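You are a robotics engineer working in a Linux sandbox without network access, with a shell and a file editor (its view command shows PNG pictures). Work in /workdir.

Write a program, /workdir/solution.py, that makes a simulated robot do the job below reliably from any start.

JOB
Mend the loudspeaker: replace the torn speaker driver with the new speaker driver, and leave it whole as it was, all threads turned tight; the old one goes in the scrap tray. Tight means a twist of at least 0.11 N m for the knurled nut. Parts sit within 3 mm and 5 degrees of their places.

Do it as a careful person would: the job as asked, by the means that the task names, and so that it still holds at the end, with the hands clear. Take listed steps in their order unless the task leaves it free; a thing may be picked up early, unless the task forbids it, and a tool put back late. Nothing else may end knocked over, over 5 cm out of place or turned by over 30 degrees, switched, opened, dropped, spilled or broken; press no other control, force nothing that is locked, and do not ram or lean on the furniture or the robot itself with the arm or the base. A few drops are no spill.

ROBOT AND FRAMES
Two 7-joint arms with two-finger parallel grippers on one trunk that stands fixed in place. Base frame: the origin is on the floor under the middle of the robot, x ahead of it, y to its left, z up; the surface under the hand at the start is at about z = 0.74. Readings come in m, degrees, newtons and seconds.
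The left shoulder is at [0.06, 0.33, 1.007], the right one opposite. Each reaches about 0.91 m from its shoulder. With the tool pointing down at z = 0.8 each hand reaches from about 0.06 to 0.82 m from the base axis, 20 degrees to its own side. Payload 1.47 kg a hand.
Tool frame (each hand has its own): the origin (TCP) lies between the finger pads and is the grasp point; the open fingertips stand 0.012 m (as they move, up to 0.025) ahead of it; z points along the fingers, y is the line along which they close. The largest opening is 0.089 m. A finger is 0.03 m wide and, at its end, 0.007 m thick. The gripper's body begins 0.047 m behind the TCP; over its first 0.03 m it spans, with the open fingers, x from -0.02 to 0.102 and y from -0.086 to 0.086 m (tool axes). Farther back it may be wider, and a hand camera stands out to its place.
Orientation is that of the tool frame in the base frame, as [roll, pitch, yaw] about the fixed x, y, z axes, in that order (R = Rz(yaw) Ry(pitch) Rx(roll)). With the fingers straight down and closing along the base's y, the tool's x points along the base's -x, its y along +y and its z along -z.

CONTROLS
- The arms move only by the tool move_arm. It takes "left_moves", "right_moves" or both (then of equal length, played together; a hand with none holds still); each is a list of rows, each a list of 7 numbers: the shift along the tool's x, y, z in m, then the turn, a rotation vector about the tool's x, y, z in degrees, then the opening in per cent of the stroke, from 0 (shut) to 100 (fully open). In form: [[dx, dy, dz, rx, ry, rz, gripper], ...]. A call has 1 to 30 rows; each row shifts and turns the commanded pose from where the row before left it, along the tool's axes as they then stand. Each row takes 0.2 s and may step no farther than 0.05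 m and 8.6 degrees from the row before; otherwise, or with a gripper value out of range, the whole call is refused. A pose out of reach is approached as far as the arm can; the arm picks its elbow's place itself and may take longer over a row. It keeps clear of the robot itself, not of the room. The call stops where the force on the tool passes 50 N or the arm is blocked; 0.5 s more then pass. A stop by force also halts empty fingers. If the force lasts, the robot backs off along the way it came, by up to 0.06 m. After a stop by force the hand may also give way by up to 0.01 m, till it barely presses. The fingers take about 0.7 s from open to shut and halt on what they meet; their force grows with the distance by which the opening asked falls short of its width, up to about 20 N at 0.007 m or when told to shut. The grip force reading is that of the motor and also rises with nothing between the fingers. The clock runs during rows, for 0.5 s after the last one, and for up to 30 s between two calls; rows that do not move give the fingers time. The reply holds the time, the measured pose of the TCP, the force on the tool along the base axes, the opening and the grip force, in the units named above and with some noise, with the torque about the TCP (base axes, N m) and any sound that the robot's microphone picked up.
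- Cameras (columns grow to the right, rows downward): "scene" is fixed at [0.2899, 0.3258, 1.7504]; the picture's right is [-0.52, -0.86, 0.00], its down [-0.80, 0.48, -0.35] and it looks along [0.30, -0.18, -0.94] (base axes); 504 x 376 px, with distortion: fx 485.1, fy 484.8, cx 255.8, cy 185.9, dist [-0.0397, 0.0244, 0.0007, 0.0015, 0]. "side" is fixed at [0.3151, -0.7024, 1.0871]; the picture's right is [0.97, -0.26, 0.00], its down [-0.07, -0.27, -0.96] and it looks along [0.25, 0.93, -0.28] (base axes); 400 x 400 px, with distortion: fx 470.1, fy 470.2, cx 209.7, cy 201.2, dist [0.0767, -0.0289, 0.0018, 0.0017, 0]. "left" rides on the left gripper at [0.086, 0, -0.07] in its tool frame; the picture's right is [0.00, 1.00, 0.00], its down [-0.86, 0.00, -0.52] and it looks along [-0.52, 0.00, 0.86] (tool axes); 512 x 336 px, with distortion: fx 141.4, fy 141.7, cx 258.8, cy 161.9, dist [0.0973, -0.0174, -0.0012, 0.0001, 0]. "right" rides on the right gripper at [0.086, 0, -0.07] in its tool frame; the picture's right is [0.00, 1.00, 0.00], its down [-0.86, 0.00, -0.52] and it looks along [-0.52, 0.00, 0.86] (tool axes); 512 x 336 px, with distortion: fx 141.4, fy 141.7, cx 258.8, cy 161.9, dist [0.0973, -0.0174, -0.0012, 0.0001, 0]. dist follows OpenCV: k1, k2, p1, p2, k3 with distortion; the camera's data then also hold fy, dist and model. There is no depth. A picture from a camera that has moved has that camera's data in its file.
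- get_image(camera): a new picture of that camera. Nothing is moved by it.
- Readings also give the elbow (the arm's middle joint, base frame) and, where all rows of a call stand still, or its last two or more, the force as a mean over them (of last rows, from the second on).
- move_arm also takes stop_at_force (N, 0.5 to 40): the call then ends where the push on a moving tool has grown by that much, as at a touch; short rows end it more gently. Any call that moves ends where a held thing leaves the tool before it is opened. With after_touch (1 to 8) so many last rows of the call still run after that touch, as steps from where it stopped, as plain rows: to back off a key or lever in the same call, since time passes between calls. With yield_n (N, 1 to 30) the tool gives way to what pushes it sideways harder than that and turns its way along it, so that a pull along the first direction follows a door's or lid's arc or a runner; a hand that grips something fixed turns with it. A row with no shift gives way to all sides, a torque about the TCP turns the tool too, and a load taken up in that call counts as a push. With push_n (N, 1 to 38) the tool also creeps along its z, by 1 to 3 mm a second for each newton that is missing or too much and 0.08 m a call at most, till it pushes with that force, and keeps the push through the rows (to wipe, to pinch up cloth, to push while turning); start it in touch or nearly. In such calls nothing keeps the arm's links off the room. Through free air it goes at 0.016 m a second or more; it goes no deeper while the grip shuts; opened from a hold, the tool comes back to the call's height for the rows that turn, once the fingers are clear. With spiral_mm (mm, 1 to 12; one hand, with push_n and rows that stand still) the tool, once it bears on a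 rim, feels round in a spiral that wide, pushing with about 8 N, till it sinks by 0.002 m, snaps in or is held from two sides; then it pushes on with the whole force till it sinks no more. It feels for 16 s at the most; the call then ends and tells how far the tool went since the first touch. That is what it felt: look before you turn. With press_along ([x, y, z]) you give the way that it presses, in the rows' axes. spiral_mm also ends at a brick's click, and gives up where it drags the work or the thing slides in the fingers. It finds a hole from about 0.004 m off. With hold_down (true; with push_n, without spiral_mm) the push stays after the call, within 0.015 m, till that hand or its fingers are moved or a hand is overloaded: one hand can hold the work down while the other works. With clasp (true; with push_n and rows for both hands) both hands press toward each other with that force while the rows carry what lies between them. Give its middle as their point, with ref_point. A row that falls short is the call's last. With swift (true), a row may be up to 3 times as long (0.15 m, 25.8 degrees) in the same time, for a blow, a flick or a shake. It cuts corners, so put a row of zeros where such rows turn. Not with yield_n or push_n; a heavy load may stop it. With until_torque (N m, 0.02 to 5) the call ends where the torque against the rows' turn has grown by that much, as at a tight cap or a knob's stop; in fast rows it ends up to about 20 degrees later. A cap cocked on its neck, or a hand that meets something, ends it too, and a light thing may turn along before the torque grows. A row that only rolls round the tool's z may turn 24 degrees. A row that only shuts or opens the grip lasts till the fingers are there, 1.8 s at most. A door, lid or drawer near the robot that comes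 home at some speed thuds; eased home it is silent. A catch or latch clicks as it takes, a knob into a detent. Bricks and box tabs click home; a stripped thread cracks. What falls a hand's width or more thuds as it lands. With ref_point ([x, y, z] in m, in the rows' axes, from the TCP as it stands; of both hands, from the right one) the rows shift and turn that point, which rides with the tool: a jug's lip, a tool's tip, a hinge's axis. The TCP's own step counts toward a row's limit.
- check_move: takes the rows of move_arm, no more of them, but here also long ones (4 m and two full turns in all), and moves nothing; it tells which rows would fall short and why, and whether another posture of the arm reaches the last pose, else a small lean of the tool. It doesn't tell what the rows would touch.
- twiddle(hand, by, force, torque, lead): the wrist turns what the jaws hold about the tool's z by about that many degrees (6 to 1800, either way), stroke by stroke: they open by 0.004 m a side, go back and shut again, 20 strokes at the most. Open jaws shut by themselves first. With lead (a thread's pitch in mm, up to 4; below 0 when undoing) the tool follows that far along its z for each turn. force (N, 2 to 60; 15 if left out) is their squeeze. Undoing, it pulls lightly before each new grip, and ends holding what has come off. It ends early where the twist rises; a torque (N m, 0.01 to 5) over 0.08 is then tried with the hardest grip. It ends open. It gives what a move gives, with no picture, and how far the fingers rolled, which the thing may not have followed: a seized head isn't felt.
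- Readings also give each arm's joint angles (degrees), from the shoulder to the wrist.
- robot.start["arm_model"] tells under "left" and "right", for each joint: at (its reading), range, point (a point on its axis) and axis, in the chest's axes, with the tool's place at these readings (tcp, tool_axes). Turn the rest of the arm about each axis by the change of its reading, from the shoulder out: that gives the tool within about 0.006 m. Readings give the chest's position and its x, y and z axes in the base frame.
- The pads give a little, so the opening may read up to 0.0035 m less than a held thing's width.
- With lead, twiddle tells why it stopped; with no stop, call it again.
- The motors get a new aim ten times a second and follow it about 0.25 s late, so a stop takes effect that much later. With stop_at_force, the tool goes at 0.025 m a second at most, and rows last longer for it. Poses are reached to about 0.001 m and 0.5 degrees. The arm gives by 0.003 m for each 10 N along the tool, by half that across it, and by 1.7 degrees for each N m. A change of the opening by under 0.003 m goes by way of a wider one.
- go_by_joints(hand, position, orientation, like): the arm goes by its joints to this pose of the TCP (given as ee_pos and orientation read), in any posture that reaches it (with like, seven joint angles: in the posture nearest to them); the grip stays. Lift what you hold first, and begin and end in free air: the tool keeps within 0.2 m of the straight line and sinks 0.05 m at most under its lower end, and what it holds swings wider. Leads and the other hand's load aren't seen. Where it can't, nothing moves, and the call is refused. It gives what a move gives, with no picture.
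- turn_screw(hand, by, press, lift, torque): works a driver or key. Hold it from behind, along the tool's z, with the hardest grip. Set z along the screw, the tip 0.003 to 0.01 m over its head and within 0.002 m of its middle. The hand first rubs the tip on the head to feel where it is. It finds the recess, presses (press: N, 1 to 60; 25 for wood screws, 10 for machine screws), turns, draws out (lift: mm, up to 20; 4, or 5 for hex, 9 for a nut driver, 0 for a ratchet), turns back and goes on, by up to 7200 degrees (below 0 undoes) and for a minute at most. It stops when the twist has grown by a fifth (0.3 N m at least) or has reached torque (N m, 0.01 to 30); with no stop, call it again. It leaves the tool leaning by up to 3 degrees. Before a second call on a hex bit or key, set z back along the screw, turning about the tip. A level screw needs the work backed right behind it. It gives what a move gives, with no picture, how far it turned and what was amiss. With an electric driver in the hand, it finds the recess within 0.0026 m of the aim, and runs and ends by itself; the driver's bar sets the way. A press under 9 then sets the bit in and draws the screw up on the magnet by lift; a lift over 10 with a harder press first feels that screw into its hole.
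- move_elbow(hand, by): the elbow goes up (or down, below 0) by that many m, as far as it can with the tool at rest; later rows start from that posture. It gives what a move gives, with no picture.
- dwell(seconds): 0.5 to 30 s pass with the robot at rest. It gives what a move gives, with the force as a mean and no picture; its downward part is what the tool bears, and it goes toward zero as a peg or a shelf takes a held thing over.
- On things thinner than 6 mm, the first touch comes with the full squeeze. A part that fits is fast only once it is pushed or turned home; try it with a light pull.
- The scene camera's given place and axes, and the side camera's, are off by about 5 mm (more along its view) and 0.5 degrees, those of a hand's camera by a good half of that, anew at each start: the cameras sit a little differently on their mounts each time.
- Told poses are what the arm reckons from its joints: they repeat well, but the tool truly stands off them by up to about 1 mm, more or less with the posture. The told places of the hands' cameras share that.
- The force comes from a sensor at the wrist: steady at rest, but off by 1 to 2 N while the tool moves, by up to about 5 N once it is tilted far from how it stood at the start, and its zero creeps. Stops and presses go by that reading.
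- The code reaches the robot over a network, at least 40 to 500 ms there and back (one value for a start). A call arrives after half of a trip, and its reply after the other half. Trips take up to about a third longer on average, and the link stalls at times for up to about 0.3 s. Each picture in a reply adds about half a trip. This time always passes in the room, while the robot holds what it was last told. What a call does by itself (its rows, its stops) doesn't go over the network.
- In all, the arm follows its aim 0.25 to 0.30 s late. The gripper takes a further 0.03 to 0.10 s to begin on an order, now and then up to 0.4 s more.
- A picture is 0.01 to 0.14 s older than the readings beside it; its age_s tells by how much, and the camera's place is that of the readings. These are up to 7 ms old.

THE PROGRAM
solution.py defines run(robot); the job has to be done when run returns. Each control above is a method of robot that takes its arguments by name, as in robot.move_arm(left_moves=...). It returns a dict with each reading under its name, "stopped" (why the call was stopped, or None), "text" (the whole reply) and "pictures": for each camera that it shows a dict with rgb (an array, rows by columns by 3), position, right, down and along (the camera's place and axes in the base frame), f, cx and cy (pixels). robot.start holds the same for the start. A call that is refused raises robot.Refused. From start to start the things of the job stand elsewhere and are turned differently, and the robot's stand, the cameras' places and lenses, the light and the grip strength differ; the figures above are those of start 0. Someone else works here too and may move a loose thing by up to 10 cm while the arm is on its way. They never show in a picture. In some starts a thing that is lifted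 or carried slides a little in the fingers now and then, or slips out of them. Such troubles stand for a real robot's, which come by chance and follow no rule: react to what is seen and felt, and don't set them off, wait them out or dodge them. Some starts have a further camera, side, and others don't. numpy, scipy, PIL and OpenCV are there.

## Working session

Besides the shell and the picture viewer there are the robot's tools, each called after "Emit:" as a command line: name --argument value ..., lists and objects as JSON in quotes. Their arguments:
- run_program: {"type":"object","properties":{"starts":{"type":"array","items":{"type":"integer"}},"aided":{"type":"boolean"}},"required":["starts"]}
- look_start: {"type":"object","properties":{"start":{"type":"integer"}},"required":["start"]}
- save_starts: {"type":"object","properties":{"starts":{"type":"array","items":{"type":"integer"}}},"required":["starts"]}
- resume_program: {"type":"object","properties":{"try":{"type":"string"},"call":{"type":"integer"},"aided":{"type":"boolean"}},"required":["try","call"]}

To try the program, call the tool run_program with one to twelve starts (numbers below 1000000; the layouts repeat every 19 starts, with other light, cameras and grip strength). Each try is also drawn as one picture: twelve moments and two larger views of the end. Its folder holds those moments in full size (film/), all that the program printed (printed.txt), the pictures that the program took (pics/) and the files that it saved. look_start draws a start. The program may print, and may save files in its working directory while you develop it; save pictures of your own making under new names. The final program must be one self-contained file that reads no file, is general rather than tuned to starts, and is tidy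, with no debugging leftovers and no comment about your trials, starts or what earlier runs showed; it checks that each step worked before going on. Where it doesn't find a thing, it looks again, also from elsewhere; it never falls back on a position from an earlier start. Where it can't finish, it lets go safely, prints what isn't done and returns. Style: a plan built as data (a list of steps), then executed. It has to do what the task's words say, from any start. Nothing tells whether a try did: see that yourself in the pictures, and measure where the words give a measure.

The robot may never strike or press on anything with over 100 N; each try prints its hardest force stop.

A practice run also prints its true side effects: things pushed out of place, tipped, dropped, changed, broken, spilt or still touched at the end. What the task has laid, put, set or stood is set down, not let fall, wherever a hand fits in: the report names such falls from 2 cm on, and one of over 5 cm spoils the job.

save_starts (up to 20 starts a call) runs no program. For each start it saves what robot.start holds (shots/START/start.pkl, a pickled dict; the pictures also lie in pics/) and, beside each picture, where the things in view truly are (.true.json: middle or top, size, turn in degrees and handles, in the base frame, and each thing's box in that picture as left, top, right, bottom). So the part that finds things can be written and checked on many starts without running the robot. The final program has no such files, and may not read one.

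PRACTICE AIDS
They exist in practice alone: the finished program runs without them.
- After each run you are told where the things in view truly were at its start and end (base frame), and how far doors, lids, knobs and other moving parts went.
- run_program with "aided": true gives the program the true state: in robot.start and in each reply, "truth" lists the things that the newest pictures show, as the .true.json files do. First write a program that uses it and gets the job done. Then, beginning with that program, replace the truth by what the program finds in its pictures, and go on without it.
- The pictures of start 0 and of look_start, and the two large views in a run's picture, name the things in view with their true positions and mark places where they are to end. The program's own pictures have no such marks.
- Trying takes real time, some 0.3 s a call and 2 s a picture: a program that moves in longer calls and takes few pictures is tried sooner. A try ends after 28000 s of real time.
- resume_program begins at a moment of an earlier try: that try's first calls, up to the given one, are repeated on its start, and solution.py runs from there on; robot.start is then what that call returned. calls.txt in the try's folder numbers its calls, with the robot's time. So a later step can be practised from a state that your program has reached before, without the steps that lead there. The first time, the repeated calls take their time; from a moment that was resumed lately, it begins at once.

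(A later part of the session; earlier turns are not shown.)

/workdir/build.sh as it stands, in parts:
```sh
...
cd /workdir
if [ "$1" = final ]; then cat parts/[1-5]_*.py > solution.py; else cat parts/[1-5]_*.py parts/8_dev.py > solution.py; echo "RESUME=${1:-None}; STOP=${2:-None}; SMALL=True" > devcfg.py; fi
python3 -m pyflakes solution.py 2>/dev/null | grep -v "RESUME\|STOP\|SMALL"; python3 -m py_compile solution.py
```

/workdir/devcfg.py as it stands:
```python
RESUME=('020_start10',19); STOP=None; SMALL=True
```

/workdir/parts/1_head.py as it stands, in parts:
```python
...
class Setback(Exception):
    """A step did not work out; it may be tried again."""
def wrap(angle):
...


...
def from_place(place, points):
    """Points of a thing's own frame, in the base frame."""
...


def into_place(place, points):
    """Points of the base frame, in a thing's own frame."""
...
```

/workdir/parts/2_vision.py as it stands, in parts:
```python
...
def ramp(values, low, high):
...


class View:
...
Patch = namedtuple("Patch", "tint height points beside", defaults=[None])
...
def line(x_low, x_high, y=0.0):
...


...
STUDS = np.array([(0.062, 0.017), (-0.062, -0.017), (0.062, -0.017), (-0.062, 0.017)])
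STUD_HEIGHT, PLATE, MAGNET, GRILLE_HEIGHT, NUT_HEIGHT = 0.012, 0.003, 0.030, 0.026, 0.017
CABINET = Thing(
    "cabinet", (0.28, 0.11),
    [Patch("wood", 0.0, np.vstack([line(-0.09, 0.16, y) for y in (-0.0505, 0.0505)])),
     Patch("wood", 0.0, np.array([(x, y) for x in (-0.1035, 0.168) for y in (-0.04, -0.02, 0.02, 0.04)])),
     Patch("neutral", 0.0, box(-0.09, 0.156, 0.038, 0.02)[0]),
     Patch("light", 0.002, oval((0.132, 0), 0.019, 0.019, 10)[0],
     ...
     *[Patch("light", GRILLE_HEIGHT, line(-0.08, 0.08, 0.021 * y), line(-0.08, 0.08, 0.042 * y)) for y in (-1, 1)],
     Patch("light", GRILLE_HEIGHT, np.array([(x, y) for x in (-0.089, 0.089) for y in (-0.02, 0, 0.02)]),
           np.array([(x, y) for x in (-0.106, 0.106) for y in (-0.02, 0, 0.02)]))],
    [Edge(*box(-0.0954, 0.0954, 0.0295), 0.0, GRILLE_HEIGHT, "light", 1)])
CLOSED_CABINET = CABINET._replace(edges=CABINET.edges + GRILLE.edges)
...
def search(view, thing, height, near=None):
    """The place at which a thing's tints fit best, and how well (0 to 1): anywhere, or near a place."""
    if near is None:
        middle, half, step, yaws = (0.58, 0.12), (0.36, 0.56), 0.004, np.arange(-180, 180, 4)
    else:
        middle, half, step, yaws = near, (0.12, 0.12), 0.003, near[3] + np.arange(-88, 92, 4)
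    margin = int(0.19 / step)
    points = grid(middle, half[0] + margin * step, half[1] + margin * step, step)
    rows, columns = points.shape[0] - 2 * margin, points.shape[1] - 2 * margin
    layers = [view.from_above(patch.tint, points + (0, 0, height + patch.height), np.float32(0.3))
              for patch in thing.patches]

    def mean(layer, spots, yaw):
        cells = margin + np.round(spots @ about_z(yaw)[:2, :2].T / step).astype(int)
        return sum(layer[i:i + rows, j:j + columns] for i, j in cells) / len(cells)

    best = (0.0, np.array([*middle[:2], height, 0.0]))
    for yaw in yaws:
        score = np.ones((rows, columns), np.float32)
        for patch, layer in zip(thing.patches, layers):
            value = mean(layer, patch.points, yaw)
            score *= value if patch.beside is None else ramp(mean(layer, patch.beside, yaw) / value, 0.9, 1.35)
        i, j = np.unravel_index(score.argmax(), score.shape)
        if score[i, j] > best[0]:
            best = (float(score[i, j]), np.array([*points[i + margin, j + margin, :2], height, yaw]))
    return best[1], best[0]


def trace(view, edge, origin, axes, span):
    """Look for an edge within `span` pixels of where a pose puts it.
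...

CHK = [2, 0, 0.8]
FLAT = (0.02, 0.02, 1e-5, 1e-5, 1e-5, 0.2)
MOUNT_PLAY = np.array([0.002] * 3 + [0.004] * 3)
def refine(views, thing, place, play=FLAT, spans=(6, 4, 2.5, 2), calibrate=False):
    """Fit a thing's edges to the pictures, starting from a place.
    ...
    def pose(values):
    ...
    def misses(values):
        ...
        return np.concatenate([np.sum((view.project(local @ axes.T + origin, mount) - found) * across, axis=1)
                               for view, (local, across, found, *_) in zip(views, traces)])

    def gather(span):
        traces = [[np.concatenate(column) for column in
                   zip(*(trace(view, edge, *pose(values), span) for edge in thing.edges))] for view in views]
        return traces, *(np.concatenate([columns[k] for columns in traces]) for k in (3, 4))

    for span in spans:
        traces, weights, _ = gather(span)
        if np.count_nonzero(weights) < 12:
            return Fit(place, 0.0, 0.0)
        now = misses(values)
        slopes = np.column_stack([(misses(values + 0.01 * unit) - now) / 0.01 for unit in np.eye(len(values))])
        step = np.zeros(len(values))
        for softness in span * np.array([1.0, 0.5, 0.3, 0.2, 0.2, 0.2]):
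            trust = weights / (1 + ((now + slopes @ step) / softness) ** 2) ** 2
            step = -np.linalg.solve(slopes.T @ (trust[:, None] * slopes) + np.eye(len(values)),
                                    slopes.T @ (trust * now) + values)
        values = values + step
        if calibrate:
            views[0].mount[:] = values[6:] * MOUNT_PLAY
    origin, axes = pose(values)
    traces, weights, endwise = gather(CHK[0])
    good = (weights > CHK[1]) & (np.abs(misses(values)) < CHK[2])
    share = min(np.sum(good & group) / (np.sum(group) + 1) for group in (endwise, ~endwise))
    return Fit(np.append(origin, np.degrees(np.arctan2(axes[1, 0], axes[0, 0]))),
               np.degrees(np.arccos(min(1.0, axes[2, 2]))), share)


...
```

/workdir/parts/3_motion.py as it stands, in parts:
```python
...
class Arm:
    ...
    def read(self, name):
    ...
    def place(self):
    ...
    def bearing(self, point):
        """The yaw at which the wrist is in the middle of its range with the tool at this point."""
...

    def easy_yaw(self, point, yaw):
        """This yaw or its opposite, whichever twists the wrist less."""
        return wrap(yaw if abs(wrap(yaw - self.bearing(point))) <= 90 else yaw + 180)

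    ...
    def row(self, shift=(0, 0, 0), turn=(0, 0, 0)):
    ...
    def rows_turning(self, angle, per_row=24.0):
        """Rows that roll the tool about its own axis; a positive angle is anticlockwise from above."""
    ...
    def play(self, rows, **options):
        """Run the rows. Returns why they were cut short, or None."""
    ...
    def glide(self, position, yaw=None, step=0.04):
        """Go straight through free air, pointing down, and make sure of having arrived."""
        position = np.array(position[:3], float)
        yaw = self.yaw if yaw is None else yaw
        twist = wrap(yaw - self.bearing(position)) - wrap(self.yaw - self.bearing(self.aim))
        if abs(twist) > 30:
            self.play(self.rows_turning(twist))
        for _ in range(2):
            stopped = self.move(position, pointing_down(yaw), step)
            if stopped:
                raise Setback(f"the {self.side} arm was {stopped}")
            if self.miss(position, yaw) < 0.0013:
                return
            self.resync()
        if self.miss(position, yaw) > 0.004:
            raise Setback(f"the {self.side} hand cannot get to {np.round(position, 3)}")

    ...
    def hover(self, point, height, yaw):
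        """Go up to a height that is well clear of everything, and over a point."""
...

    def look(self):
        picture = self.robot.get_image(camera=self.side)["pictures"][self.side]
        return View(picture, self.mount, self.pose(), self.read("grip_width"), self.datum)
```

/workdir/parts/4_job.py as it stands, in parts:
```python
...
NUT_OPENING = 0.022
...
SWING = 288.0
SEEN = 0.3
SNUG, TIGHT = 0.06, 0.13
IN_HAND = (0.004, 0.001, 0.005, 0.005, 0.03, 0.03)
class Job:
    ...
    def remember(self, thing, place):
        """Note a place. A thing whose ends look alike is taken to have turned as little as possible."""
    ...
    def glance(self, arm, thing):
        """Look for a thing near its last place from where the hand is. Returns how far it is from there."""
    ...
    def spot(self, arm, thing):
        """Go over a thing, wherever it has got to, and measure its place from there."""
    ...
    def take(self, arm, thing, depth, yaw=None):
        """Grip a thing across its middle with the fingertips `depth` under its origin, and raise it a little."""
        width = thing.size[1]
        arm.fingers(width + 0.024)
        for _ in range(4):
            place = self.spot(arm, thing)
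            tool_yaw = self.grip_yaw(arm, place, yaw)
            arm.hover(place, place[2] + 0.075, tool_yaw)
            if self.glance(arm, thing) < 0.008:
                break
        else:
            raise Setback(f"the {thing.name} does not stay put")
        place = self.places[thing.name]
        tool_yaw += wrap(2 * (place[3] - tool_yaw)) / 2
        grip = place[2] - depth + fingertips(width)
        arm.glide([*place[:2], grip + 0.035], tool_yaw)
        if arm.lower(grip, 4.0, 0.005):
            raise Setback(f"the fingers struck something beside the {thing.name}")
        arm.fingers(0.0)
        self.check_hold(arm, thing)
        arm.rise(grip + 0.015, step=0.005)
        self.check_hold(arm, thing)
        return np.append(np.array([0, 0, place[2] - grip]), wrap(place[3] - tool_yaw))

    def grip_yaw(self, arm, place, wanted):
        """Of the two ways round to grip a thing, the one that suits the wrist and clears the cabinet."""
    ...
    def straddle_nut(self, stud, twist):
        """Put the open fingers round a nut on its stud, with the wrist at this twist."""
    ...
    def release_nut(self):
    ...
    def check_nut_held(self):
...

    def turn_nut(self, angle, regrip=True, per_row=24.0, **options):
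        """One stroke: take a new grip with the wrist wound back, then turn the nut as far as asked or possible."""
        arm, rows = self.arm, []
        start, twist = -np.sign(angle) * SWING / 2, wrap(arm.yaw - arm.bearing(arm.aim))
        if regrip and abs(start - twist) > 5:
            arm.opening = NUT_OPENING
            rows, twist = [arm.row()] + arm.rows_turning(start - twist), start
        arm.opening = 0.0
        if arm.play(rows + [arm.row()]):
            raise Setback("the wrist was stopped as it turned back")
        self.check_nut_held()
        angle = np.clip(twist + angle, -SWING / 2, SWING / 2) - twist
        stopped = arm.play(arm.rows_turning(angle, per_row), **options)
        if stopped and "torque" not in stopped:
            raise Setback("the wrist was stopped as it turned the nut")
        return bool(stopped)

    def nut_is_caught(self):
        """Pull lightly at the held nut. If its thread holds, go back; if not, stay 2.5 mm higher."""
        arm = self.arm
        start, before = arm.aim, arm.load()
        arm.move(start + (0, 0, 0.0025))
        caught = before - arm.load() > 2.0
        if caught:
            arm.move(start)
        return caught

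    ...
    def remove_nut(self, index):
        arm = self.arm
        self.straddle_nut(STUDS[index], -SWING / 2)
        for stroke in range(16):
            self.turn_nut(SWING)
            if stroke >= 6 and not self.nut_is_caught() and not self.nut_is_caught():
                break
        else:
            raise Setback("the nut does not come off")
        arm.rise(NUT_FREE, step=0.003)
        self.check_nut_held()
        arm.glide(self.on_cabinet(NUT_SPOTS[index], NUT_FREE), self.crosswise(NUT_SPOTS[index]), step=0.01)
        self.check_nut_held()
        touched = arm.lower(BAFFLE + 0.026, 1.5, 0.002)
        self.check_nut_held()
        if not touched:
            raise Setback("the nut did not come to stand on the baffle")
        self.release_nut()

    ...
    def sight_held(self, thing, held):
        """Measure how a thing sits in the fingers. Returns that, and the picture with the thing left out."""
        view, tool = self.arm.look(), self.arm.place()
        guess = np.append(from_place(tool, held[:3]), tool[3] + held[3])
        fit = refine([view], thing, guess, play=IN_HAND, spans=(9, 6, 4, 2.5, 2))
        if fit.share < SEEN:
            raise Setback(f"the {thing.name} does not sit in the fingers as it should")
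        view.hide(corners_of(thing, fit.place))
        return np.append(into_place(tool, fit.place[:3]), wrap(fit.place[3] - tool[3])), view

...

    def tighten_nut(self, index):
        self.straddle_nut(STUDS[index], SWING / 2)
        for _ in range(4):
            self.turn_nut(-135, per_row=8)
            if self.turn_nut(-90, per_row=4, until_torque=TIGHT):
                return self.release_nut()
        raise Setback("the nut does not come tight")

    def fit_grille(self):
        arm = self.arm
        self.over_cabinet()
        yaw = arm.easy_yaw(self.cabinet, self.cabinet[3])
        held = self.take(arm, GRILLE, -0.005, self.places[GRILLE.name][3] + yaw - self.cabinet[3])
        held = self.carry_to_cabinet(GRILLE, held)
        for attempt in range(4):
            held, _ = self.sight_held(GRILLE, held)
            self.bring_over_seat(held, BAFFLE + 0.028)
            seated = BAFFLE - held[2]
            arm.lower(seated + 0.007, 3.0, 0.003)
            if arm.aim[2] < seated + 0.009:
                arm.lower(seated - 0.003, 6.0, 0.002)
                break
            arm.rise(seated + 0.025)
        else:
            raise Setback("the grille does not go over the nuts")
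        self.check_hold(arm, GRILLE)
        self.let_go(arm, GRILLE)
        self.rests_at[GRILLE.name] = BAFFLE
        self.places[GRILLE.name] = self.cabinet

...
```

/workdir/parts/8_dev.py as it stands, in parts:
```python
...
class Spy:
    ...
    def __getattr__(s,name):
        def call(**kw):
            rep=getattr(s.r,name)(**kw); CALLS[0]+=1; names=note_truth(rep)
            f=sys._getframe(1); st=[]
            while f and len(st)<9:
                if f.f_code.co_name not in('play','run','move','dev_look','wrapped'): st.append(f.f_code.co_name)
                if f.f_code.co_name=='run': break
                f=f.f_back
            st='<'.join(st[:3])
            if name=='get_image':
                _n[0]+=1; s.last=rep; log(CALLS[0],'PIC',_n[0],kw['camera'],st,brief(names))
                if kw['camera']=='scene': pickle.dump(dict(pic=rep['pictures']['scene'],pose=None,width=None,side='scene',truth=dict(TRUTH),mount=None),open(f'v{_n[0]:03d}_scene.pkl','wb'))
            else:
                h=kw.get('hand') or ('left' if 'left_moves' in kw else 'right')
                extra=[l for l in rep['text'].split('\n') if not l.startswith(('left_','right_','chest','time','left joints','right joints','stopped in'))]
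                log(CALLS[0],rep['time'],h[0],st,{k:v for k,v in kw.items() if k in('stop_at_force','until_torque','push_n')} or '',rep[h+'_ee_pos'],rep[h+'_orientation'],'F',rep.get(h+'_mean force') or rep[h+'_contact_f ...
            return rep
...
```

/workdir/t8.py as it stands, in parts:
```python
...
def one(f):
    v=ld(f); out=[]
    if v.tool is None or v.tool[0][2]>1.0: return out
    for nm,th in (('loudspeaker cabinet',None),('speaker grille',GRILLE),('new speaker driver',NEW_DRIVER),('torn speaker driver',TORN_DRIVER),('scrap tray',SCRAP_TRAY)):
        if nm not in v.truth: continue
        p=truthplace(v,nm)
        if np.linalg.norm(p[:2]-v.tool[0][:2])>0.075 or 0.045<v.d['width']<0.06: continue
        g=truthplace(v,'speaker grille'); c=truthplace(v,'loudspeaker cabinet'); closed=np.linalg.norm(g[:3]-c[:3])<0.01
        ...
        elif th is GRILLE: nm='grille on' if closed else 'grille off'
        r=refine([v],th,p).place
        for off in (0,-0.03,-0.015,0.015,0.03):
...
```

```bash
cd /workdir && python3 - <<'E'
s=open('parts/2_vision.py').read()
s=s.replace('''    traces, weights, endwise = gather(CHK[0])
    good = (weights > CHK[1]) & (np.abs(misses(values)) < CHK[2])
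''','''    good = (weights > 0.2) & (np.abs(misses(values)) < 0.8)
''')
s=s.replace('''    def gather(span):
        traces = [[np.concatenate(column) for column in
                   zip(*(trace(view, edge, *pose(values), span) for edge in thing.edges))] for view in views]
        return traces, *(np.concatenate([columns[k] for columns in traces]) for k in (3, 4))

    for span in spans:
        traces, weights, _ = gather(span)
''','''    for span in spans:
        traces = [[np.concatenate(column) for column in
                   zip(*(trace(view, edge, *pose(values), span) for edge in thing.edges))] for view in views]
        weights, endwise = (np.concatenate([columns[k] for columns in traces]) for k in (3, 4))
''')
s=s.replace("CHK = [2, 0, 0.8]\n","")
s=s.replace("share = min(np.sum(good & group) / (np.sum(group) + 1) for group in (endwise, ~endwise))","share = sum(np.sum(good & group) / (np.sum(group) + 1) for group in (endwise, ~endwise)) / 2")
open('parts/2_vision.py','w').write(s)
s=open('t8.py').read()
a=s.index("        r=refine([v],th,p).place"); b=s.index("    return out\nif __name")
s=s[:a]+'''        r=refine([v],th,p); out.append((nm,0,f,[r.share]))
        rng=np.random.default_rng(0)
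        for k in range(8):
            a=rng.uniform(0,6.28); q=r.place+(*(rng.uniform(0.015,0.1)*np.array([np.cos(a),np.sin(a)])),0,rng.uniform(-10,10)); g=refine([v],th,q)
            if np.linalg.norm(g.place[:2]-r.place[:2])>0.005: out.append((nm,1,f,[g.share]))
        ax=abs(wrap(2*(np.degrees(np.arctan2(v.tool[1][1,0],v.tool[1][0,0]))-p[3]))/2)
        if ax>60 and v.tool[0][2]>0.915:
            q,sc=search(v,th,p[2],p+(0.03,0.04,0,13)); g=refine([v],th if 'cab' not in th.name else CABINET,q); e=np.linalg.norm(g.place[:2]-p[:2])
            if e>0.008 or sc<0.5 or g.share<0.5: print(nm,f,round(sc,2),round(g.share,2),round(e*1000),round(ax))
'''+s[b:]
s+="    print([(r[0],r[2][5:],round(r[3][0],2)) for r in R if not r[1] and r[3][0]<0.5])\n"
open('t8.py','w').write(s)
E
python3 t8.py
```

```text
grille on runs/020_start10/v006_left.pkl 1.0 0.18 38 71
grille on runs/020_start10/v008_left.pkl 1.0 0.28 63 66
torn speaker driver runs/020_start10/v021_left.pkl 0.48 0.95 1 90
closed 78 right min [0.37] p10 [0.42] | wrong max [0.51] p90 [0.27]
grille off 2 right min [0.91] p10 [0.91] | wrong max [0.42] p90 [0.28]
grille on 78 right min [0.31] p10 [0.49] | wrong max [0.9] p90 [0.42]
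new speaker driver 75 right min [0.33] p10 [0.61] | wrong max [0.6] p90 [0.23]
open 53 right min [0.65] p10 [0.81] | wrong max [0.58] p90 [0.14]
scrap tray 4 right min [0.49] p10 [0.55] | wrong max [0.48] p90 [0.44]
torn speaker driver 26 right min [0.52] p10 [0.6] | wrong max [0.45] p90 [0.23]
[('closed', '014_start0/v009_left.pkl', np.float64(0.42)), ('closed', '014_start3/v009_left.pkl', np.float64(0.43)), ('new speaker driver', '014_start3/v011_left.pkl', np.float64(0.46)), ('closed', '014_start4/v009_left.pkl', np.float64(0.38)), ('grille on', '014_start4/v009_left.pkl', np.float64(0.5)), ('new speaker driver', '014_start4/v011_left.pkl', np.float64(0.4)), ('closed', '014_start6/v009_left.pkl', np.float64(0.37)), ('grille on', '014_start6/v009_left.pkl', np.float64(0.49)), ('new speaker driver', '014_start6/v011_left.pkl', np.float64(0.33)), ('closed', '014_start7/v009_left.pkl', np.float64(0.47)), ('grille on', '014_start7/v009_left.pkl', np.float64(0.49)), ('closed', '015_start12/v009_left.pkl', np.float64(0.44)), ('closed', '015_start14/v009_left.pkl', np.float64(0.37)), ('new speaker driver', '015_start14/v011_left.pkl', np.float64(0.38)), ('closed', '015_start15/v009_left.pkl', np.float64(0.4)), ('grille on', '015_start15/v009_left.pkl', np.float64(0.5)), ('closed', '015_start17/v009_left.pkl', np.float64(0.4)), ('grille on', '015_start17/v009_left.pkl', np.float64(0.49)), ('new speaker driver', '015_start17/v011_left.pkl', np.float64(0.5)), ('grille on', '016_start5/v008_left.pkl', np.float64(0.49)), ('grille on', '016_start5/v011_left.pkl', np.float64(0.5)), ('closed', '019_start0/v005_left.pkl', np.float64(0.39)), ('grille on', '019_start0/v005_left.pkl', np.float64(0.43)), ('closed', '019_start4/v005_left.pkl', np.float64(0.38)), ('grille on', '019_start4/v005_left.pkl',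 np.float64(0.35)), ('closed', '019_start6/v005_left.pkl', np.float64(0.42)), ('closed', '020_start0/v006_left.pkl', np.float64(0.45)), ('closed', '020_start0/v008_left.pkl', np.float64(0.43)), ('grille on', '020_start0/v008_left.pkl', np.float64(0.43)), ('closed', '020_start0/v009_left.pkl', np.float64(0.49)), ('grille on', '020_start0/v009_left.pkl', np.float64(0.31)), ('grille on', '020_start10/v008_left.pkl', np.float64(0.45)), ('scrap tray', '020_start10/v026_right.pkl', np.float64(0.49)), ('grille on', '020_start8/v012_left.pkl', np.float64(0.47))]
```

```bash
cd /workdir && python3 - <<'E'
s=open('parts/2_vision.py').read()
s=s.replace('''     Patch("light", GRILLE_HEIGHT, np.array([(x, y) for x in (-0.089, 0.089) for y in (-0.02, 0, 0.02)]),
           np.array([(x, y) for x in (-0.106, 0.106) for y in (-0.02, 0, 0.02)]))],
''','''     *[Patch("light", GRILLE_HEIGHT, line(-0.02, 0.02, 0.089 * x)[:, ::-1], line(-0.02, 0.02, 0.104 * x)[:, ::-1])
       for x in (-1, 1)]],
''')
s=s.replace('''            score *= value if patch.beside is None else ramp(mean(layer, patch.beside, yaw) / value, 0.9, 1.35)
''','''            if patch.beside is not None:
                value = 1.2 * np.sqrt(np.sqrt(np.maximum(0.0, 0.95 - value / mean(layer, patch.beside, yaw))))
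            score *= value
''')
open('parts/2_vision.py','w').write(s)

s=open('parts/4_job.py').read()
s=s.replace('''        for _ in range(4):
            place = self.spot(arm, thing)
            tool_yaw = self.grip_yaw(arm, place, yaw)
            arm.hover(place, place[2] + 0.075, tool_yaw)
            if self.glance(arm, thing) < 0.008:
                break
''','''        for _ in range(4):
            place = self.spot(arm, thing)
            tool_yaw = self.grip_yaw(arm, place, yaw)
            arm.hover(place, place[2] + 0.075, tool_yaw)
            fit = refine([arm.look()], thing, place, spans=WIDE)
            shift = into_place(place, fit.place[:3])
            if fit.share > SEEN and np.linalg.norm(shift) < 0.012:
                self.remember(thing, np.append(from_place(place, shift * (0.5, 1, 1)), fit.place[3]))
                break
''')
s=s.replace("spans=(9, 6, 4, 2.5, 2)","spans=WIDE").replace("SEEN = 0.3\n","SEEN = 0.33\nWIDE = (9, 6, 4, 2.5, 2)\n")
s=s.replace("for stroke in range(16):","for stroke in range(24):")
a=s.index("    def tighten_nut("); b=s.index("    def fit_grille(")
s=s[:a]+'''    def tighten_nut(self, index):
        """Turn till the fingers slip over the knurl, then measure that the nut stands a tight twist."""
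        arm = self.arm
        self.straddle_nut(STUDS[index], SWING / 2)
        zero = arm.twist()
        for attempt in range(8):
            for _ in range(1 if attempt else 4):
                self.turn_nut(-SWING)
            self.regrip_nut(SWING / 2)
            missing = max(0.03, TIGHT - (arm.twist() - zero))
            if self.turn_nut(-100, regrip=False, per_row=6, until_torque=missing):
                return self.release_nut()
        raise Setback("the nut does not come tight")

'''+s[b:]
a=s.index("    def turn_nut("); b=s.index("    def nut_is_caught(")
s=s[:a]+'''    def regrip_nut(self, twist):
        """Open, wind the wrist to this twist and shut on the nut."""
        arm, rows = self.arm, []
        if abs(twist - arm.wrist()) > 5:
            arm.opening = NUT_OPENING
            rows = [arm.row()] + arm.rows_turning(twist - arm.wrist())
        arm.opening = 0.0
        if arm.play(rows + [arm.row()]):
            raise Setback("the wrist was stopped as it turned back")
        self.check_nut_held()

    def turn_nut(self, angle, regrip=True, per_row=24.0, **options):
        """One stroke, as far as asked or as the wrist goes. Returns whether a rising torque ended it."""
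        arm = self.arm
        if regrip:
            self.regrip_nut(-np.sign(angle) * SWING / 2)
        angle = np.clip(arm.wrist() + angle, -SWING / 2, SWING / 2) - arm.wrist()
        stopped = arm.play(arm.rows_turning(angle, per_row), **options)
        if stopped and "torque" not in stopped:
            raise Setback("the wrist was stopped as it turned the nut")
        return bool(stopped)

'''+s[b:]
s=s.replace("SNUG, TIGHT = 0.06, 0.13","SNUG, TIGHT = 0.06, 0.125")
open('parts/4_job.py','w').write(s)
s=open('parts/3_motion.py').read()
s=s.replace('''    def easy_yaw(self''','''    def wrist(self):
        """How far the wrist is twisted from the middle of its range."""
        return wrap(self.yaw - self.bearing(self.aim))

    def easy_yaw(self''')
s=s.replace("twist = wrap(yaw - self.bearing(position)) - wrap(self.yaw - self.bearing(self.aim))","twist = wrap(yaw - self.bearing(position)) - self.wrist()")
s=s.replace('''    def look(self):''','''    def twist(self):
        """The anticlockwise torque on the resting tool, as a mean of several readings."""
        readings = [self.read("ft_torque")[2]]
        for _ in range(3):
            self.play([self.row()])
            readings.append(self.read("ft_torque")[2])
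        return np.mean(readings)

    def look(self):''')
open('parts/3_motion.py','w').write(s)
s=open('parts/8_dev.py').read()
s=s.replace("'w',rep[h+'_grip_width']","'T',rep[h+'_ft_torque'][2],'w',rep[h+'_grip_width']")
open('parts/8_dev.py','w').write(s)
E
python3 t8.py | grep -v "^\[" | head -4; python3 t7.py | cut -d'|' -f1 | tr '\n' ';'; ./build.sh
```

```text
closed runs/020_start0/v005_left.pkl 0.41 0.6 8 90
closed runs/020_start0/v009_left.pkl 0.4 0.5 6 64
grille on runs/020_start0/v009_left.pkl 0.67 0.36 7 64
grille on runs/020_start0/v010_left.pkl 0.49 0.66 1 90
0 0.60/0.88/4 0.98/0.82/5 ;1 0.34/0.75/2 0.93/0.79/3 ;2 0.65/0.86/3 0.82/0.98/12 ;3 0.57/0.90/1 0.84/0.84/13 ;4 0.60/0.74/5 0.97/0.67/1 ;5 0.46/0.91/1 0.73/0.87/9 ;6 0.59/0.59/3 0.97/0.99/12 ;7 0.38/0.77/4 0.79/0.77/6 ;8 0.38/0.76/0 1.01/0.99/9 ;9 0.64/0.87/7 0.82/0.88/10 ;10 0.52/0.89/5 1.02/0.58/6 ;11 0.61/0.81/3 0.92/0.82/8 ;12 0.57/0.80/3 0.79/0.88/11 ;13 0.59/0.93/0 0.91/0.93/10 ;14 0.46/0.66/3 0.52/0.88/10 ;15 0.46/0.78/2 0.91/0.99/8 ;16 0.69/0.88/2 0.90/0.81/9 ;17 0.65/0.86/1 0.88/0.99/8 ;18 0.67/0.85/0 0.73/0.88/6 ;
```

```bash
cd /workdir && ls && wc -l parts/* && cat build.sh && cat parts/1_head.py parts/2_vision.py
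```

```text
__pycache__
build.sh
cam.py
devcfg.py
e1.py
exp.sh
kin.py
lg.sh
lib.py
mont.py
my
orth.py
parts
pics
runs
shots
solution.py
start0
t1.py
t2.py
t3.py
t4.py
t5.py
t6.py
t7.py
t8.py
vm.py
vt.py
   41 parts/1_head.py
  338 parts/2_vision.py
  217 parts/3_motion.py
  508 parts/4_job.py
   30 parts/5_plan.py
   71 parts/8_dev.py
   18 parts/collect.py
 1223 total
#!/bin/bash
cd /workdir
if [ "$1" = final ]; then cat parts/[1-5]_*.py > solution.py; else cat parts/[1-5]_*.py parts/8_dev.py > solution.py; echo "RESUME=${1:-None}; STOP=${2:-None}; SMALL=True" > devcfg.py; fi
python3 -m pyflakes solution.py 2>/dev/null | grep -v "RESUME\|STOP\|SMALL"; python3 -m py_compile solution.py
"""Mend the loudspeaker: grille off, nuts off, driver exchanged, nuts on and tight, grille on.

Lengths are in metres and angles in degrees. A place is (x, y, z, yaw) in the base frame.
"""
from collections import namedtuple

import cv2
import numpy as np
from scipy.spatial.transform import Rotation

TABLE = 0.74
BAFFLE = 0.815


class Setback(Exception):
    """A step did not work out; it may be tried again."""


def wrap(angle):
    return (angle + 180.0) % 360.0 - 180.0


def about_z(yaw):
    return Rotation.from_euler("z", yaw, degrees=True).as_matrix()


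def pointing_down(yaw):
    """Tool axes with the fingers straight down and the tool's x at this yaw."""
    return about_z(yaw) @ np.diag([1.0, -1.0, -1.0])


def from_place(place, points):
    """Points of a thing's own frame, in the base frame."""
    return np.asarray(points) @ about_z(place[3]).T + place[:3]


def into_place(place, points):
    """Points of the base frame, in a thing's own frame."""
    return (np.asarray(points) - place[:3]) @ about_z(place[3])


# ------------------------------------------------------------------------------------ pictures

def ramp(values, low, high):
    return np.clip((values - low) / (high - low), 0.0, 1.0)


class View:
    """One picture with its camera. `mount` is the camera's own small shift and turn."""

    def __init__(self, picture, mount=None, tool=None, width=0.0, datum=(0, 0, 0)):
        self.position = np.array(picture["position"], float) - datum
        left, _, right = np.linalg.svd([picture["right"], picture["down"], picture["along"]])
        self.axes = left @ right
        self.focal = np.array([picture["f"], picture.get("fy", picture["f"])])
        self.centre = np.array([picture["cx"], picture["cy"]])
        self.lens = np.array(picture.get("dist", np.zeros(5)), float)
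        self.mount = np.zeros(6) if mount is None else mount
        rgb = np.asarray(picture["rgb"], np.float32) + 4.0
        self.widest = min(4.5, 1.3 * np.sum((np.array(rgb.shape[1::-1]) / 2 / self.focal) ** 2))
        self.clear = np.ones(rgb.shape[:2], np.float32)
        if tool is not None:
            self.hide_gripper(tool, width)
        self.maps = self.tints(rgb / self.mat_colour(rgb))

    def project(self, points, mount=None):
        mount = self.mount if mount is None else mount
        local = (np.asarray(points) - self.position) @ self.axes.T
        local = local + np.cross(mount[3:], local) + mount[:3]
        x, y = np.moveaxis(local[..., :2] / np.maximum(local[..., 2:], 1e-4), -1, 0)
        k1, k2, p1, p2, k3 = self.lens
        r2 = np.minimum(x * x + y * y, self.widest)
        gain = 1 + k1 * r2 + k2 * r2 ** 2 + k3 * r2 ** 3 + 2 * np.clip(p1 * y + p2 * x, -0.1, 0.1)
        return np.stack([x * gain + p2 * r2, y * gain + p1 * r2], -1) * self.focal + self.centre

    def hide_gripper(self, tool, width):
        position, axes = tool
        half = width / 2 - 0.001
        tip = 0.026 - 110 * max(0.0, width - 0.03) ** 3.2
        self.clear[int(self.project(position + axes @ (0.028, 0, -0.047))[1]) - 3:] = 0.0
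        pad = [(half, tip), (half + 0.010, tip), (half, tip - 0.06), (half + 0.024, tip - 0.05)]
        link = [(half, tip - 0.06), (half + 0.024, tip - 0.05), (0.09, -0.06), (0.04, -0.06)]
        for side in (-1, 1):
            for part in (pad, link):
                corners = np.array([(x, side * y, z) for x in (-0.015, 0.015) for y, z in part])
                self.hide(corners @ axes.T + position)

    def hide(self, corners):
        """Disregard the part of the picture that a solid with these corners covers."""
        outline = cv2.convexHull(np.clip(self.project(corners), -2000, 2000).astype(np.int32))
        cv2.fillConvexPoly(self.clear, outline, 0.0)
        cv2.polylines(self.clear, [outline], True, 0.0, 6)

    def mat_colour(self, rgb):
        """The colour of the grey work mat: the commonest pale grey at table height."""
        x, y = np.mgrid[0.25:0.85:0.005, -0.3:0.6:0.005]
        pixels = self.project(np.stack([x, y, np.full_like(x, TABLE)], -1))
        colours = self.sample(rgb, pixels)[self.sample(self.clear, pixels) > 0.99]
        if len(colours) < 200:
            colours = rgb[self.clear > 0.99]
        shares = colours / colours.mean(axis=1, keepdims=True)
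        grey, near = np.ones(3), np.ones(len(colours), bool)
        for tolerance in (0.16, 0.09, 0.05):
            closer = np.abs(shares - grey).max(axis=1) < tolerance
            near = closer if closer.sum() > 20 else near
            grey = np.median(shares[near], axis=0)
        return (grey * np.median(colours[near].mean(axis=1))).astype(np.float32)

    @staticmethod
    def tints(rgb):
        """Maps of the picture: two plain channels for edges, and how well each tint fits (0 to 1)."""
        red, green, blue = np.moveaxis(cv2.GaussianBlur(rgb, (0, 0), 0.7), -1, 0)
        light = (red + green + blue) / 3
        warm, ruddy = (red - blue) / (red + blue), (red - green) / (red + green)
        neutral = 1 - ramp(np.maximum(np.abs(warm), np.abs(ruddy)), 0.05, 0.13)
        yellowish = ramp((green - blue) / np.maximum(red - blue, 0.02), 0.10, 0.22)
        return {"light": rgb.mean(axis=2), "warm": rgb[..., 0] - rgb[..., 2],
                "neutral": neutral,
                "wood": ramp(warm, 0.07, 0.18) * yellowish,
                "red": ramp(ruddy, 0.14, 0.26) * (1 - yellowish),
                "blue": ramp(-warm, 0.15, 0.32),
                "dark": (1 - ramp(light, 0.55, 0.9)) * (1 - ramp(np.abs(warm), 0.2, 0.45)),
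                "pale": neutral * ramp(light, 0.55, 0.85)}

    @staticmethod
    def sample(image, pixels):
        pixels = np.clip(pixels, -9999, 9999).astype(np.float32)
        return cv2.remap(image, pixels[..., 0], pixels[..., 1], cv2.INTER_LINEAR)

    def from_above(self, name, points, unseen):
        """A map's values at a grid of points, with `unseen` where the picture does not show them."""
        pixels = self.project(points)
        return np.where(self.sample(self.clear, pixels) > 0.99, self.sample(self.maps[name], pixels), unseen)


# ------------------------------------------------------------------------------ what things look like

# A patch is a set of points of a thing that show a tint, or that are darker than those `beside` them.
# An edge is a stretch of its outline, which runs from `bottom` to `top`, and across which a channel
# rises outward (1), falls (-1) or does either (0).
Patch = namedtuple("Patch", "tint height points beside", defaults=[None])
Edge = namedtuple("Edge", "points normals bottom top channel rise")
Thing = namedtuple("Thing", "name size patches edges")
Fit = namedtuple("Fit", "place tilt share")


def box(x_low, x_high, half_width, spacing=0.003):
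    """Points round a rectangle, with their outward normals."""
    def along(low, high):
        return np.linspace(low + 0.003, high - 0.003, max(2, int((high - low) / spacing)))
    rows = [(x, side * half_width, 0, side) for side in (-1, 1) for x in along(x_low, x_high)]
    rows += [(x, y, side, 0) for x, side in ((x_low, -1), (x_high, 1)) for y in along(-half_width, half_width)]
    return np.array(rows)[:, :2], np.array(rows)[:, 2:]


def oval(middle, half_length, half_width, count=48):
    """Points round an ellipse, with their outward normals."""
    angles = np.linspace(0, 2 * np.pi, count, endpoint=False)
    ring = np.stack([np.cos(angles), np.sin(angles)], -1)
    normals = ring / (half_length, half_width)
    return ring * (half_length, half_width) + middle, normals / np.linalg.norm(normals, axis=1)[:, None]


def line(x_low, x_high, y=0.0):
    return np.array([(x, y) for x in np.linspace(x_low, x_high, 9)])


# The cabinet's frame has its origin on the baffle, in the middle of the driver's seat; x points to the
# tweeter. A driver's origin is under the middle of its plate, the grille's under the middle of its rim.
STUDS = np.array([(0.062, 0.017), (-0.062, -0.017), (0.062, -0.017), (-0.062, 0.017)])
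STUD_HEIGHT, PLATE, MAGNET, GRILLE_HEIGHT, NUT_HEIGHT = 0.012, 0.003, 0.030, 0.026, 0.017

CABINET = Thing(
    "cabinet", (0.28, 0.11),
    [Patch("wood", 0.0, np.vstack([line(-0.09, 0.16, y) for y in (-0.0505, 0.0505)])),
     Patch("wood", 0.0, np.array([(x, y) for x in (-0.1035, 0.168) for y in (-0.04, -0.02, 0.02, 0.04)])),
     Patch("neutral", 0.0, box(-0.09, 0.156, 0.038, 0.02)[0]),
     Patch("light", 0.002, oval((0.132, 0), 0.019, 0.019, 10)[0],
           np.array([(0.133, 0), (0.156, -0.023), (0.156, 0.023), (0.109, -0.025), (0.109, 0.025)]))],
    [Edge(*box(-0.099, 0.1635, 0.0457), 0.0, 0.0, "warm", 1),
     Edge(*oval((0.132, 0), 0.0262, 0.0262), 0.0, 0.002, "light", 1)])
GRILLE = Thing(
    "grille", (0.19, 0.059),
    [Patch("neutral", GRILLE_HEIGHT, np.vstack([line(-0.09, 0.09, y) for y in (-0.022, 0.022)])),
     *[Patch("light", GRILLE_HEIGHT, line(-0.08, 0.08, 0.021 * y), line(-0.08, 0.08, 0.042 * y)) for y in (-1, 1)],
     *[Patch("light", GRILLE_HEIGHT, line(-0.02, 0.02, 0.089 * x)[:, ::-1], line(-0.02, 0.02, 0.104 * x)[:, ::-1])
       for x in (-1, 1)]],
    [Edge(*box(-0.0954, 0.0954, 0.0295), 0.0, GRILLE_HEIGHT, "light", 1)])
CLOSED_CABINET = CABINET._replace(edges=CABINET.edges + GRILLE.edges)
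OPEN_CABINET = CABINET._replace(edges=CABINET.edges + [
    Edge(*box(0.080, 0.092, 0.026, 0.002), 0.0, 0.004, "light", 1),
    Edge(*box(-0.092, -0.080, 0.026, 0.002), 0.0, 0.004, "light", 1)])


def driver(name, cone_tint, cone_rise):
    cone = np.vstack([oval((0, 0), 0.025, 0.011, 12)[0], line(0.012, 0.028), line(-0.028, -0.012)])
    ears = np.vstack([line(0.052, 0.066, y) * (x, 1) for x in (-1, 1) for y in (-0.01, 0.01)])
    return Thing(
        name, (0.144, 0.052),
        [Patch(cone_tint, 0.011, cone), Patch("dark", 0.012, oval((0, 0), 0.040, 0.020, 20)[0]),
         Patch("pale", PLATE, ears)],
        [Edge(*oval((0, 0), 0.033, 0.017), 0.011, 0.011, "warm", cone_rise),
         Edge(*oval((0, 0), 0.044, 0.022), PLATE, 0.012, "light", 1),
         Edge(*box(-0.072, 0.072, 0.026), 0.0, PLATE, "light", 0)])


NEW_DRIVER, TORN_DRIVER = driver("new driver", "blue", 1), driver("torn driver", "wood", -1)
SCRAP_TRAY = Thing(
    "scrap tray", (0.2, 0.13),
    [Patch("red", 0.028, box(-0.092, 0.092, 0.057, 0.02)[0]),
     Patch("red", 0.004, line(-0.06, 0.06)),
     Patch("neutral", 0.02, box(-0.115, 0.115, 0.08, 0.02)[0])],
    [Edge(*box(-0.1, 0.1, 0.065), 0.0, 0.028, "warm", -1)])


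# ---------------------------------------------------------------------------------- finding things

def grid(middle, half_x, half_y, step):
    x, y = np.meshgrid(np.arange(-half_x, half_x, step), np.arange(-half_y, half_y, step), indexing="ij")
    return np.stack([x + middle[0], y + middle[1], np.zeros_like(x)], -1)


def search(view, thing, height, near=None):
    """The place at which a thing's tints fit best, and how well (0 to 1): anywhere, or near a place."""
    if near is None:
        middle, half, step, yaws = (0.58, 0.12), (0.36, 0.56), 0.004, np.arange(-180, 180, 4)
    else:
        middle, half, step, yaws = near, (0.12, 0.12), 0.003, near[3] + np.arange(-88, 92, 4)
    margin = int(0.19 / step)
    points = grid(middle, half[0] + margin * step, half[1] + margin * step, step)
    rows, columns = points.shape[0] - 2 * margin, points.shape[1] - 2 * margin
    layers = [view.from_above(patch.tint, points + (0, 0, height + patch.height), np.float32(0.3))
              for patch in thing.patches]

    def mean(layer, spots, yaw):
        cells = margin + np.round(spots @ about_z(yaw)[:2, :2].T / step).astype(int)
        return sum(layer[i:i + rows, j:j + columns] for i, j in cells) / len(cells)

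    best = (0.0, np.array([*middle[:2], height, 0.0]))
    for yaw in yaws:
        score = np.ones((rows, columns), np.float32)
        for patch, layer in zip(thing.patches, layers):
            value = mean(layer, patch.points, yaw)
            if patch.beside is not None:
                value = 1.2 * np.sqrt(np.sqrt(np.maximum(0.0, 0.95 - value / mean(layer, patch.beside, yaw))))
            score *= value
        i, j = np.unravel_index(score.argmax(), score.shape)
        if score[i, j] > best[0]:
            best = (float(score[i, j]), np.array([*points[i + margin, j + margin, :2], height, yaw]))
    return best[1], best[0]


def trace(view, edge, origin, axes, span):
    """Look for an edge within `span` pixels of where a pose puts it.

    Returns the edge's points in view (in the thing's frame), the directions across it in the picture, the
    pixels where it was found, a weight that is zero where it was not, and which points are on the thing's ends.
    """
    camera = (view.position - origin) @ axes
    facing = np.sum((camera[:2] - edge.points) * edge.normals, axis=1) > 0
    local = np.column_stack([edge.points, np.where(facing, edge.bottom, edge.top)])
    sideways = 0.0005 * np.column_stack([edge.normals[:, 1], -edge.normals[:, 0], np.zeros(len(local))])
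    pixels = view.project(local @ axes.T + origin)
    along = view.project((local + sideways) @ axes.T + origin) - pixels
    along /= np.linalg.norm(along, axis=1)[:, None] + 1e-9
    across = along[:, ::-1] * (1, -1)
    offsets = np.arange(-span - 1, span + 1.01, 0.5)
    strip = pixels[:, None] + offsets[None, :, None] * across[:, None]
    shown = view.sample(view.clear, strip).min(axis=1) > 0.99
    profile = sum(view.sample(view.maps[edge.channel], strip + k * along[:, None]) for k in (-1, 0, 1)) / 3
    slope = profile[:, 4:] - profile[:, :-4] + profile[:, 3:-1] - profile[:, 1:-3]
    slope = slope * edge.rise if edge.rise else np.abs(slope)
    offsets = offsets[2:-2]
    peak = np.argmax(slope * (1 - 0.4 * (offsets / span) ** 2), axis=1)
    index = np.arange(len(peak))
    for _ in range(2):
        peak = np.clip(peak, 1, len(offsets) - 2)
        peak = peak + np.argmax([slope[index, peak + k] for k in (-1, 0, 1)], axis=0) - 1
    inner = np.clip(peak, 1, len(offsets) - 2)
    before, top, after = (slope[index, inner + k] for k in (-1, 0, 1))
    found = offsets[inner] + 0.25 * np.clip((after - before) / np.maximum(2 * top - before - after, 1e-6), -1, 1)
    weight = ramp(top, 0.05, 0.25) * (peak == inner)
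    endwise = np.abs(edge.normals[:, 0]) > 0.7
    return [column[shown] for column in (local, across, pixels + found[:, None] * across, weight, endwise)]


FLAT = (0.02, 0.02, 1e-5, 1e-5, 1e-5, 0.2)
MOUNT_PLAY = np.array([0.002] * 3 + [0.004] * 3)


def refine(views, thing, place, play=FLAT, spans=(6, 4, 2.5, 2), calibrate=False):
    """Fit a thing's edges to the pictures, starting from a place.

    `play` is how far it may shift along and turn (radians) about its own axes. With `calibrate`, the
    mount of the camera that took the pictures is fitted too, and corrected.
    """
    scale = np.concatenate([play, MOUNT_PLAY]) if calibrate else np.array(play)
    values = np.concatenate([np.zeros(6), views[0].mount / MOUNT_PLAY])[:len(scale)]

    def pose(values):
        change = values[:6] * scale[:6]
        return from_place(place, change[:3]), about_z(place[3]) @ Rotation.from_rotvec(change[3:]).as_matrix()

    def misses(values):
        origin, axes = pose(values)
        mount = values[6:] * MOUNT_PLAY if calibrate else None
        return np.concatenate([np.sum((view.project(local @ axes.T + origin, mount) - found) * across, axis=1)
                               for view, (local, across, found, *_) in zip(views, traces)])

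    for span in spans:
        traces = [[np.concatenate(column) for column in
                   zip(*(trace(view, edge, *pose(values), span) for edge in thing.edges))] for view in views]
        weights, endwise = (np.concatenate([columns[k] for columns in traces]) for k in (3, 4))
        if np.count_nonzero(weights) < 12:
            return Fit(place, 0.0, 0.0)
        now = misses(values)
        slopes = np.column_stack([(misses(values + 0.01 * unit) - now) / 0.01 for unit in np.eye(len(values))])
        step = np.zeros(len(values))
        for softness in span * np.array([1.0, 0.5, 0.3, 0.2, 0.2, 0.2]):
            trust = weights / (1 + ((now + slopes @ step) / softness) ** 2) ** 2
            step = -np.linalg.solve(slopes.T @ (trust[:, None] * slopes) + np.eye(len(values)),
                                    slopes.T @ (trust * now) + values)
        values = values + step
        if calibrate:
            views[0].mount[:] = values[6:] * MOUNT_PLAY
    origin, axes = pose(values)
    good = (weights > 0.2) & (np.abs(misses(values)) < 0.8)
    share = sum(np.sum(good & group) / (np.sum(group) + 1) for group in (endwise, ~endwise)) / 2
    return Fit(np.append(origin, np.degrees(np.arctan2(axes[1, 0], axes[0, 0]))),
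               np.degrees(np.arccos(min(1.0, axes[2, 2]))), share)


def find_bore(view, point, half):
    """The darkest small dot near a point, at that point's height: its place and its contrast (0 to 1)."""
    step, margin = 0.0003, 30
    points = grid(point, half + margin * step, half + margin * step, step) + (0, 0, point[2])
    light = view.from_above("light", points, np.nan)
    unseen = cv2.dilate(np.isnan(light).astype(np.uint8), np.ones((31, 31), np.uint8)) > 0
    light = np.nan_to_num(light, nan=1.0).astype(np.float32)
    dot, smooth = cv2.GaussianBlur(light, (0, 0), 0.0010 / step), cv2.GaussianBlur(light, (0, 0), 0.0006 / step)
    ring = np.array([np.roll(smooth, tuple(shift), (0, 1))
                     for shift in np.round(oval((0, 0), 0.0045, 0.0045, 12)[0] / step).astype(int)])
    contrast = np.where(unseen, 0.0, 1 - dot / np.sort(ring, axis=0)[1])[margin:-margin, margin:-margin]
    i, j = np.add(np.unravel_index(contrast.argmax(), contrast.shape), margin)
    near = np.s_[i - 10:i + 11, j - 10:j + 11]
    depth = np.maximum(0.0, (dot[i, j] + np.median(ring[:, i, j])) / 2 - smooth[near]) + 1e-9
    return np.sum(points[near] * depth[..., None], axis=(0, 1)) / depth.sum(), float(contrast.max())


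def corners_of(thing, place):
    """Points that span a thing's outline."""
    return from_place(place, [(*point, height) for edge in thing.edges for point in edge.points
                              for height in (edge.bottom, edge.top)])


def outside(place, size, points):
    """How far points lie outside a thing's footprint; 0 inside it."""
    flat = np.asarray(points)[..., :2] - place[:2]
    return np.linalg.norm(np.maximum(np.abs(flat @ about_z(place[3])[:2, :2]) - np.divide(size, 2), 0), axis=-1)


def mat_clearance(views, points, step, footprints):
    """For a grid of points on the table: how far each is from the nearest spot that is not bare mat."""
    votes, seen = 0.0, 0.0
    for view in views:
        light, neutral = (view.from_above(name, points, np.nan) for name in ("light", "neutral"))
        steepness = (view.position[2] - TABLE) / np.linalg.norm(points - view.position, axis=-1)
        weight = np.isfinite(light) * steepness ** 4
        votes = votes + weight * ((neutral > 0.5) & (light > 0.55) & (light < 1.28))
        seen = seen + weight
    bare = votes > 0.5 * seen + 0.01
    for place, size in footprints:
        bare &= outside(place, size, points) > 0
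    _, labels, stats, _ = cv2.connectedComponentsWithStats(
        cv2.morphologyEx(bare.astype(np.uint8), cv2.MORPH_OPEN, np.ones((3, 3), np.uint8)), connectivity=4)
    mat = labels == 1 + np.argmax(stats[1:, cv2.CC_STAT_AREA])
    return step * cv2.distanceTransform(np.pad(mat, 1).astype(np.uint8), cv2.DIST_L2, 5)[1:-1, 1:-1]
```

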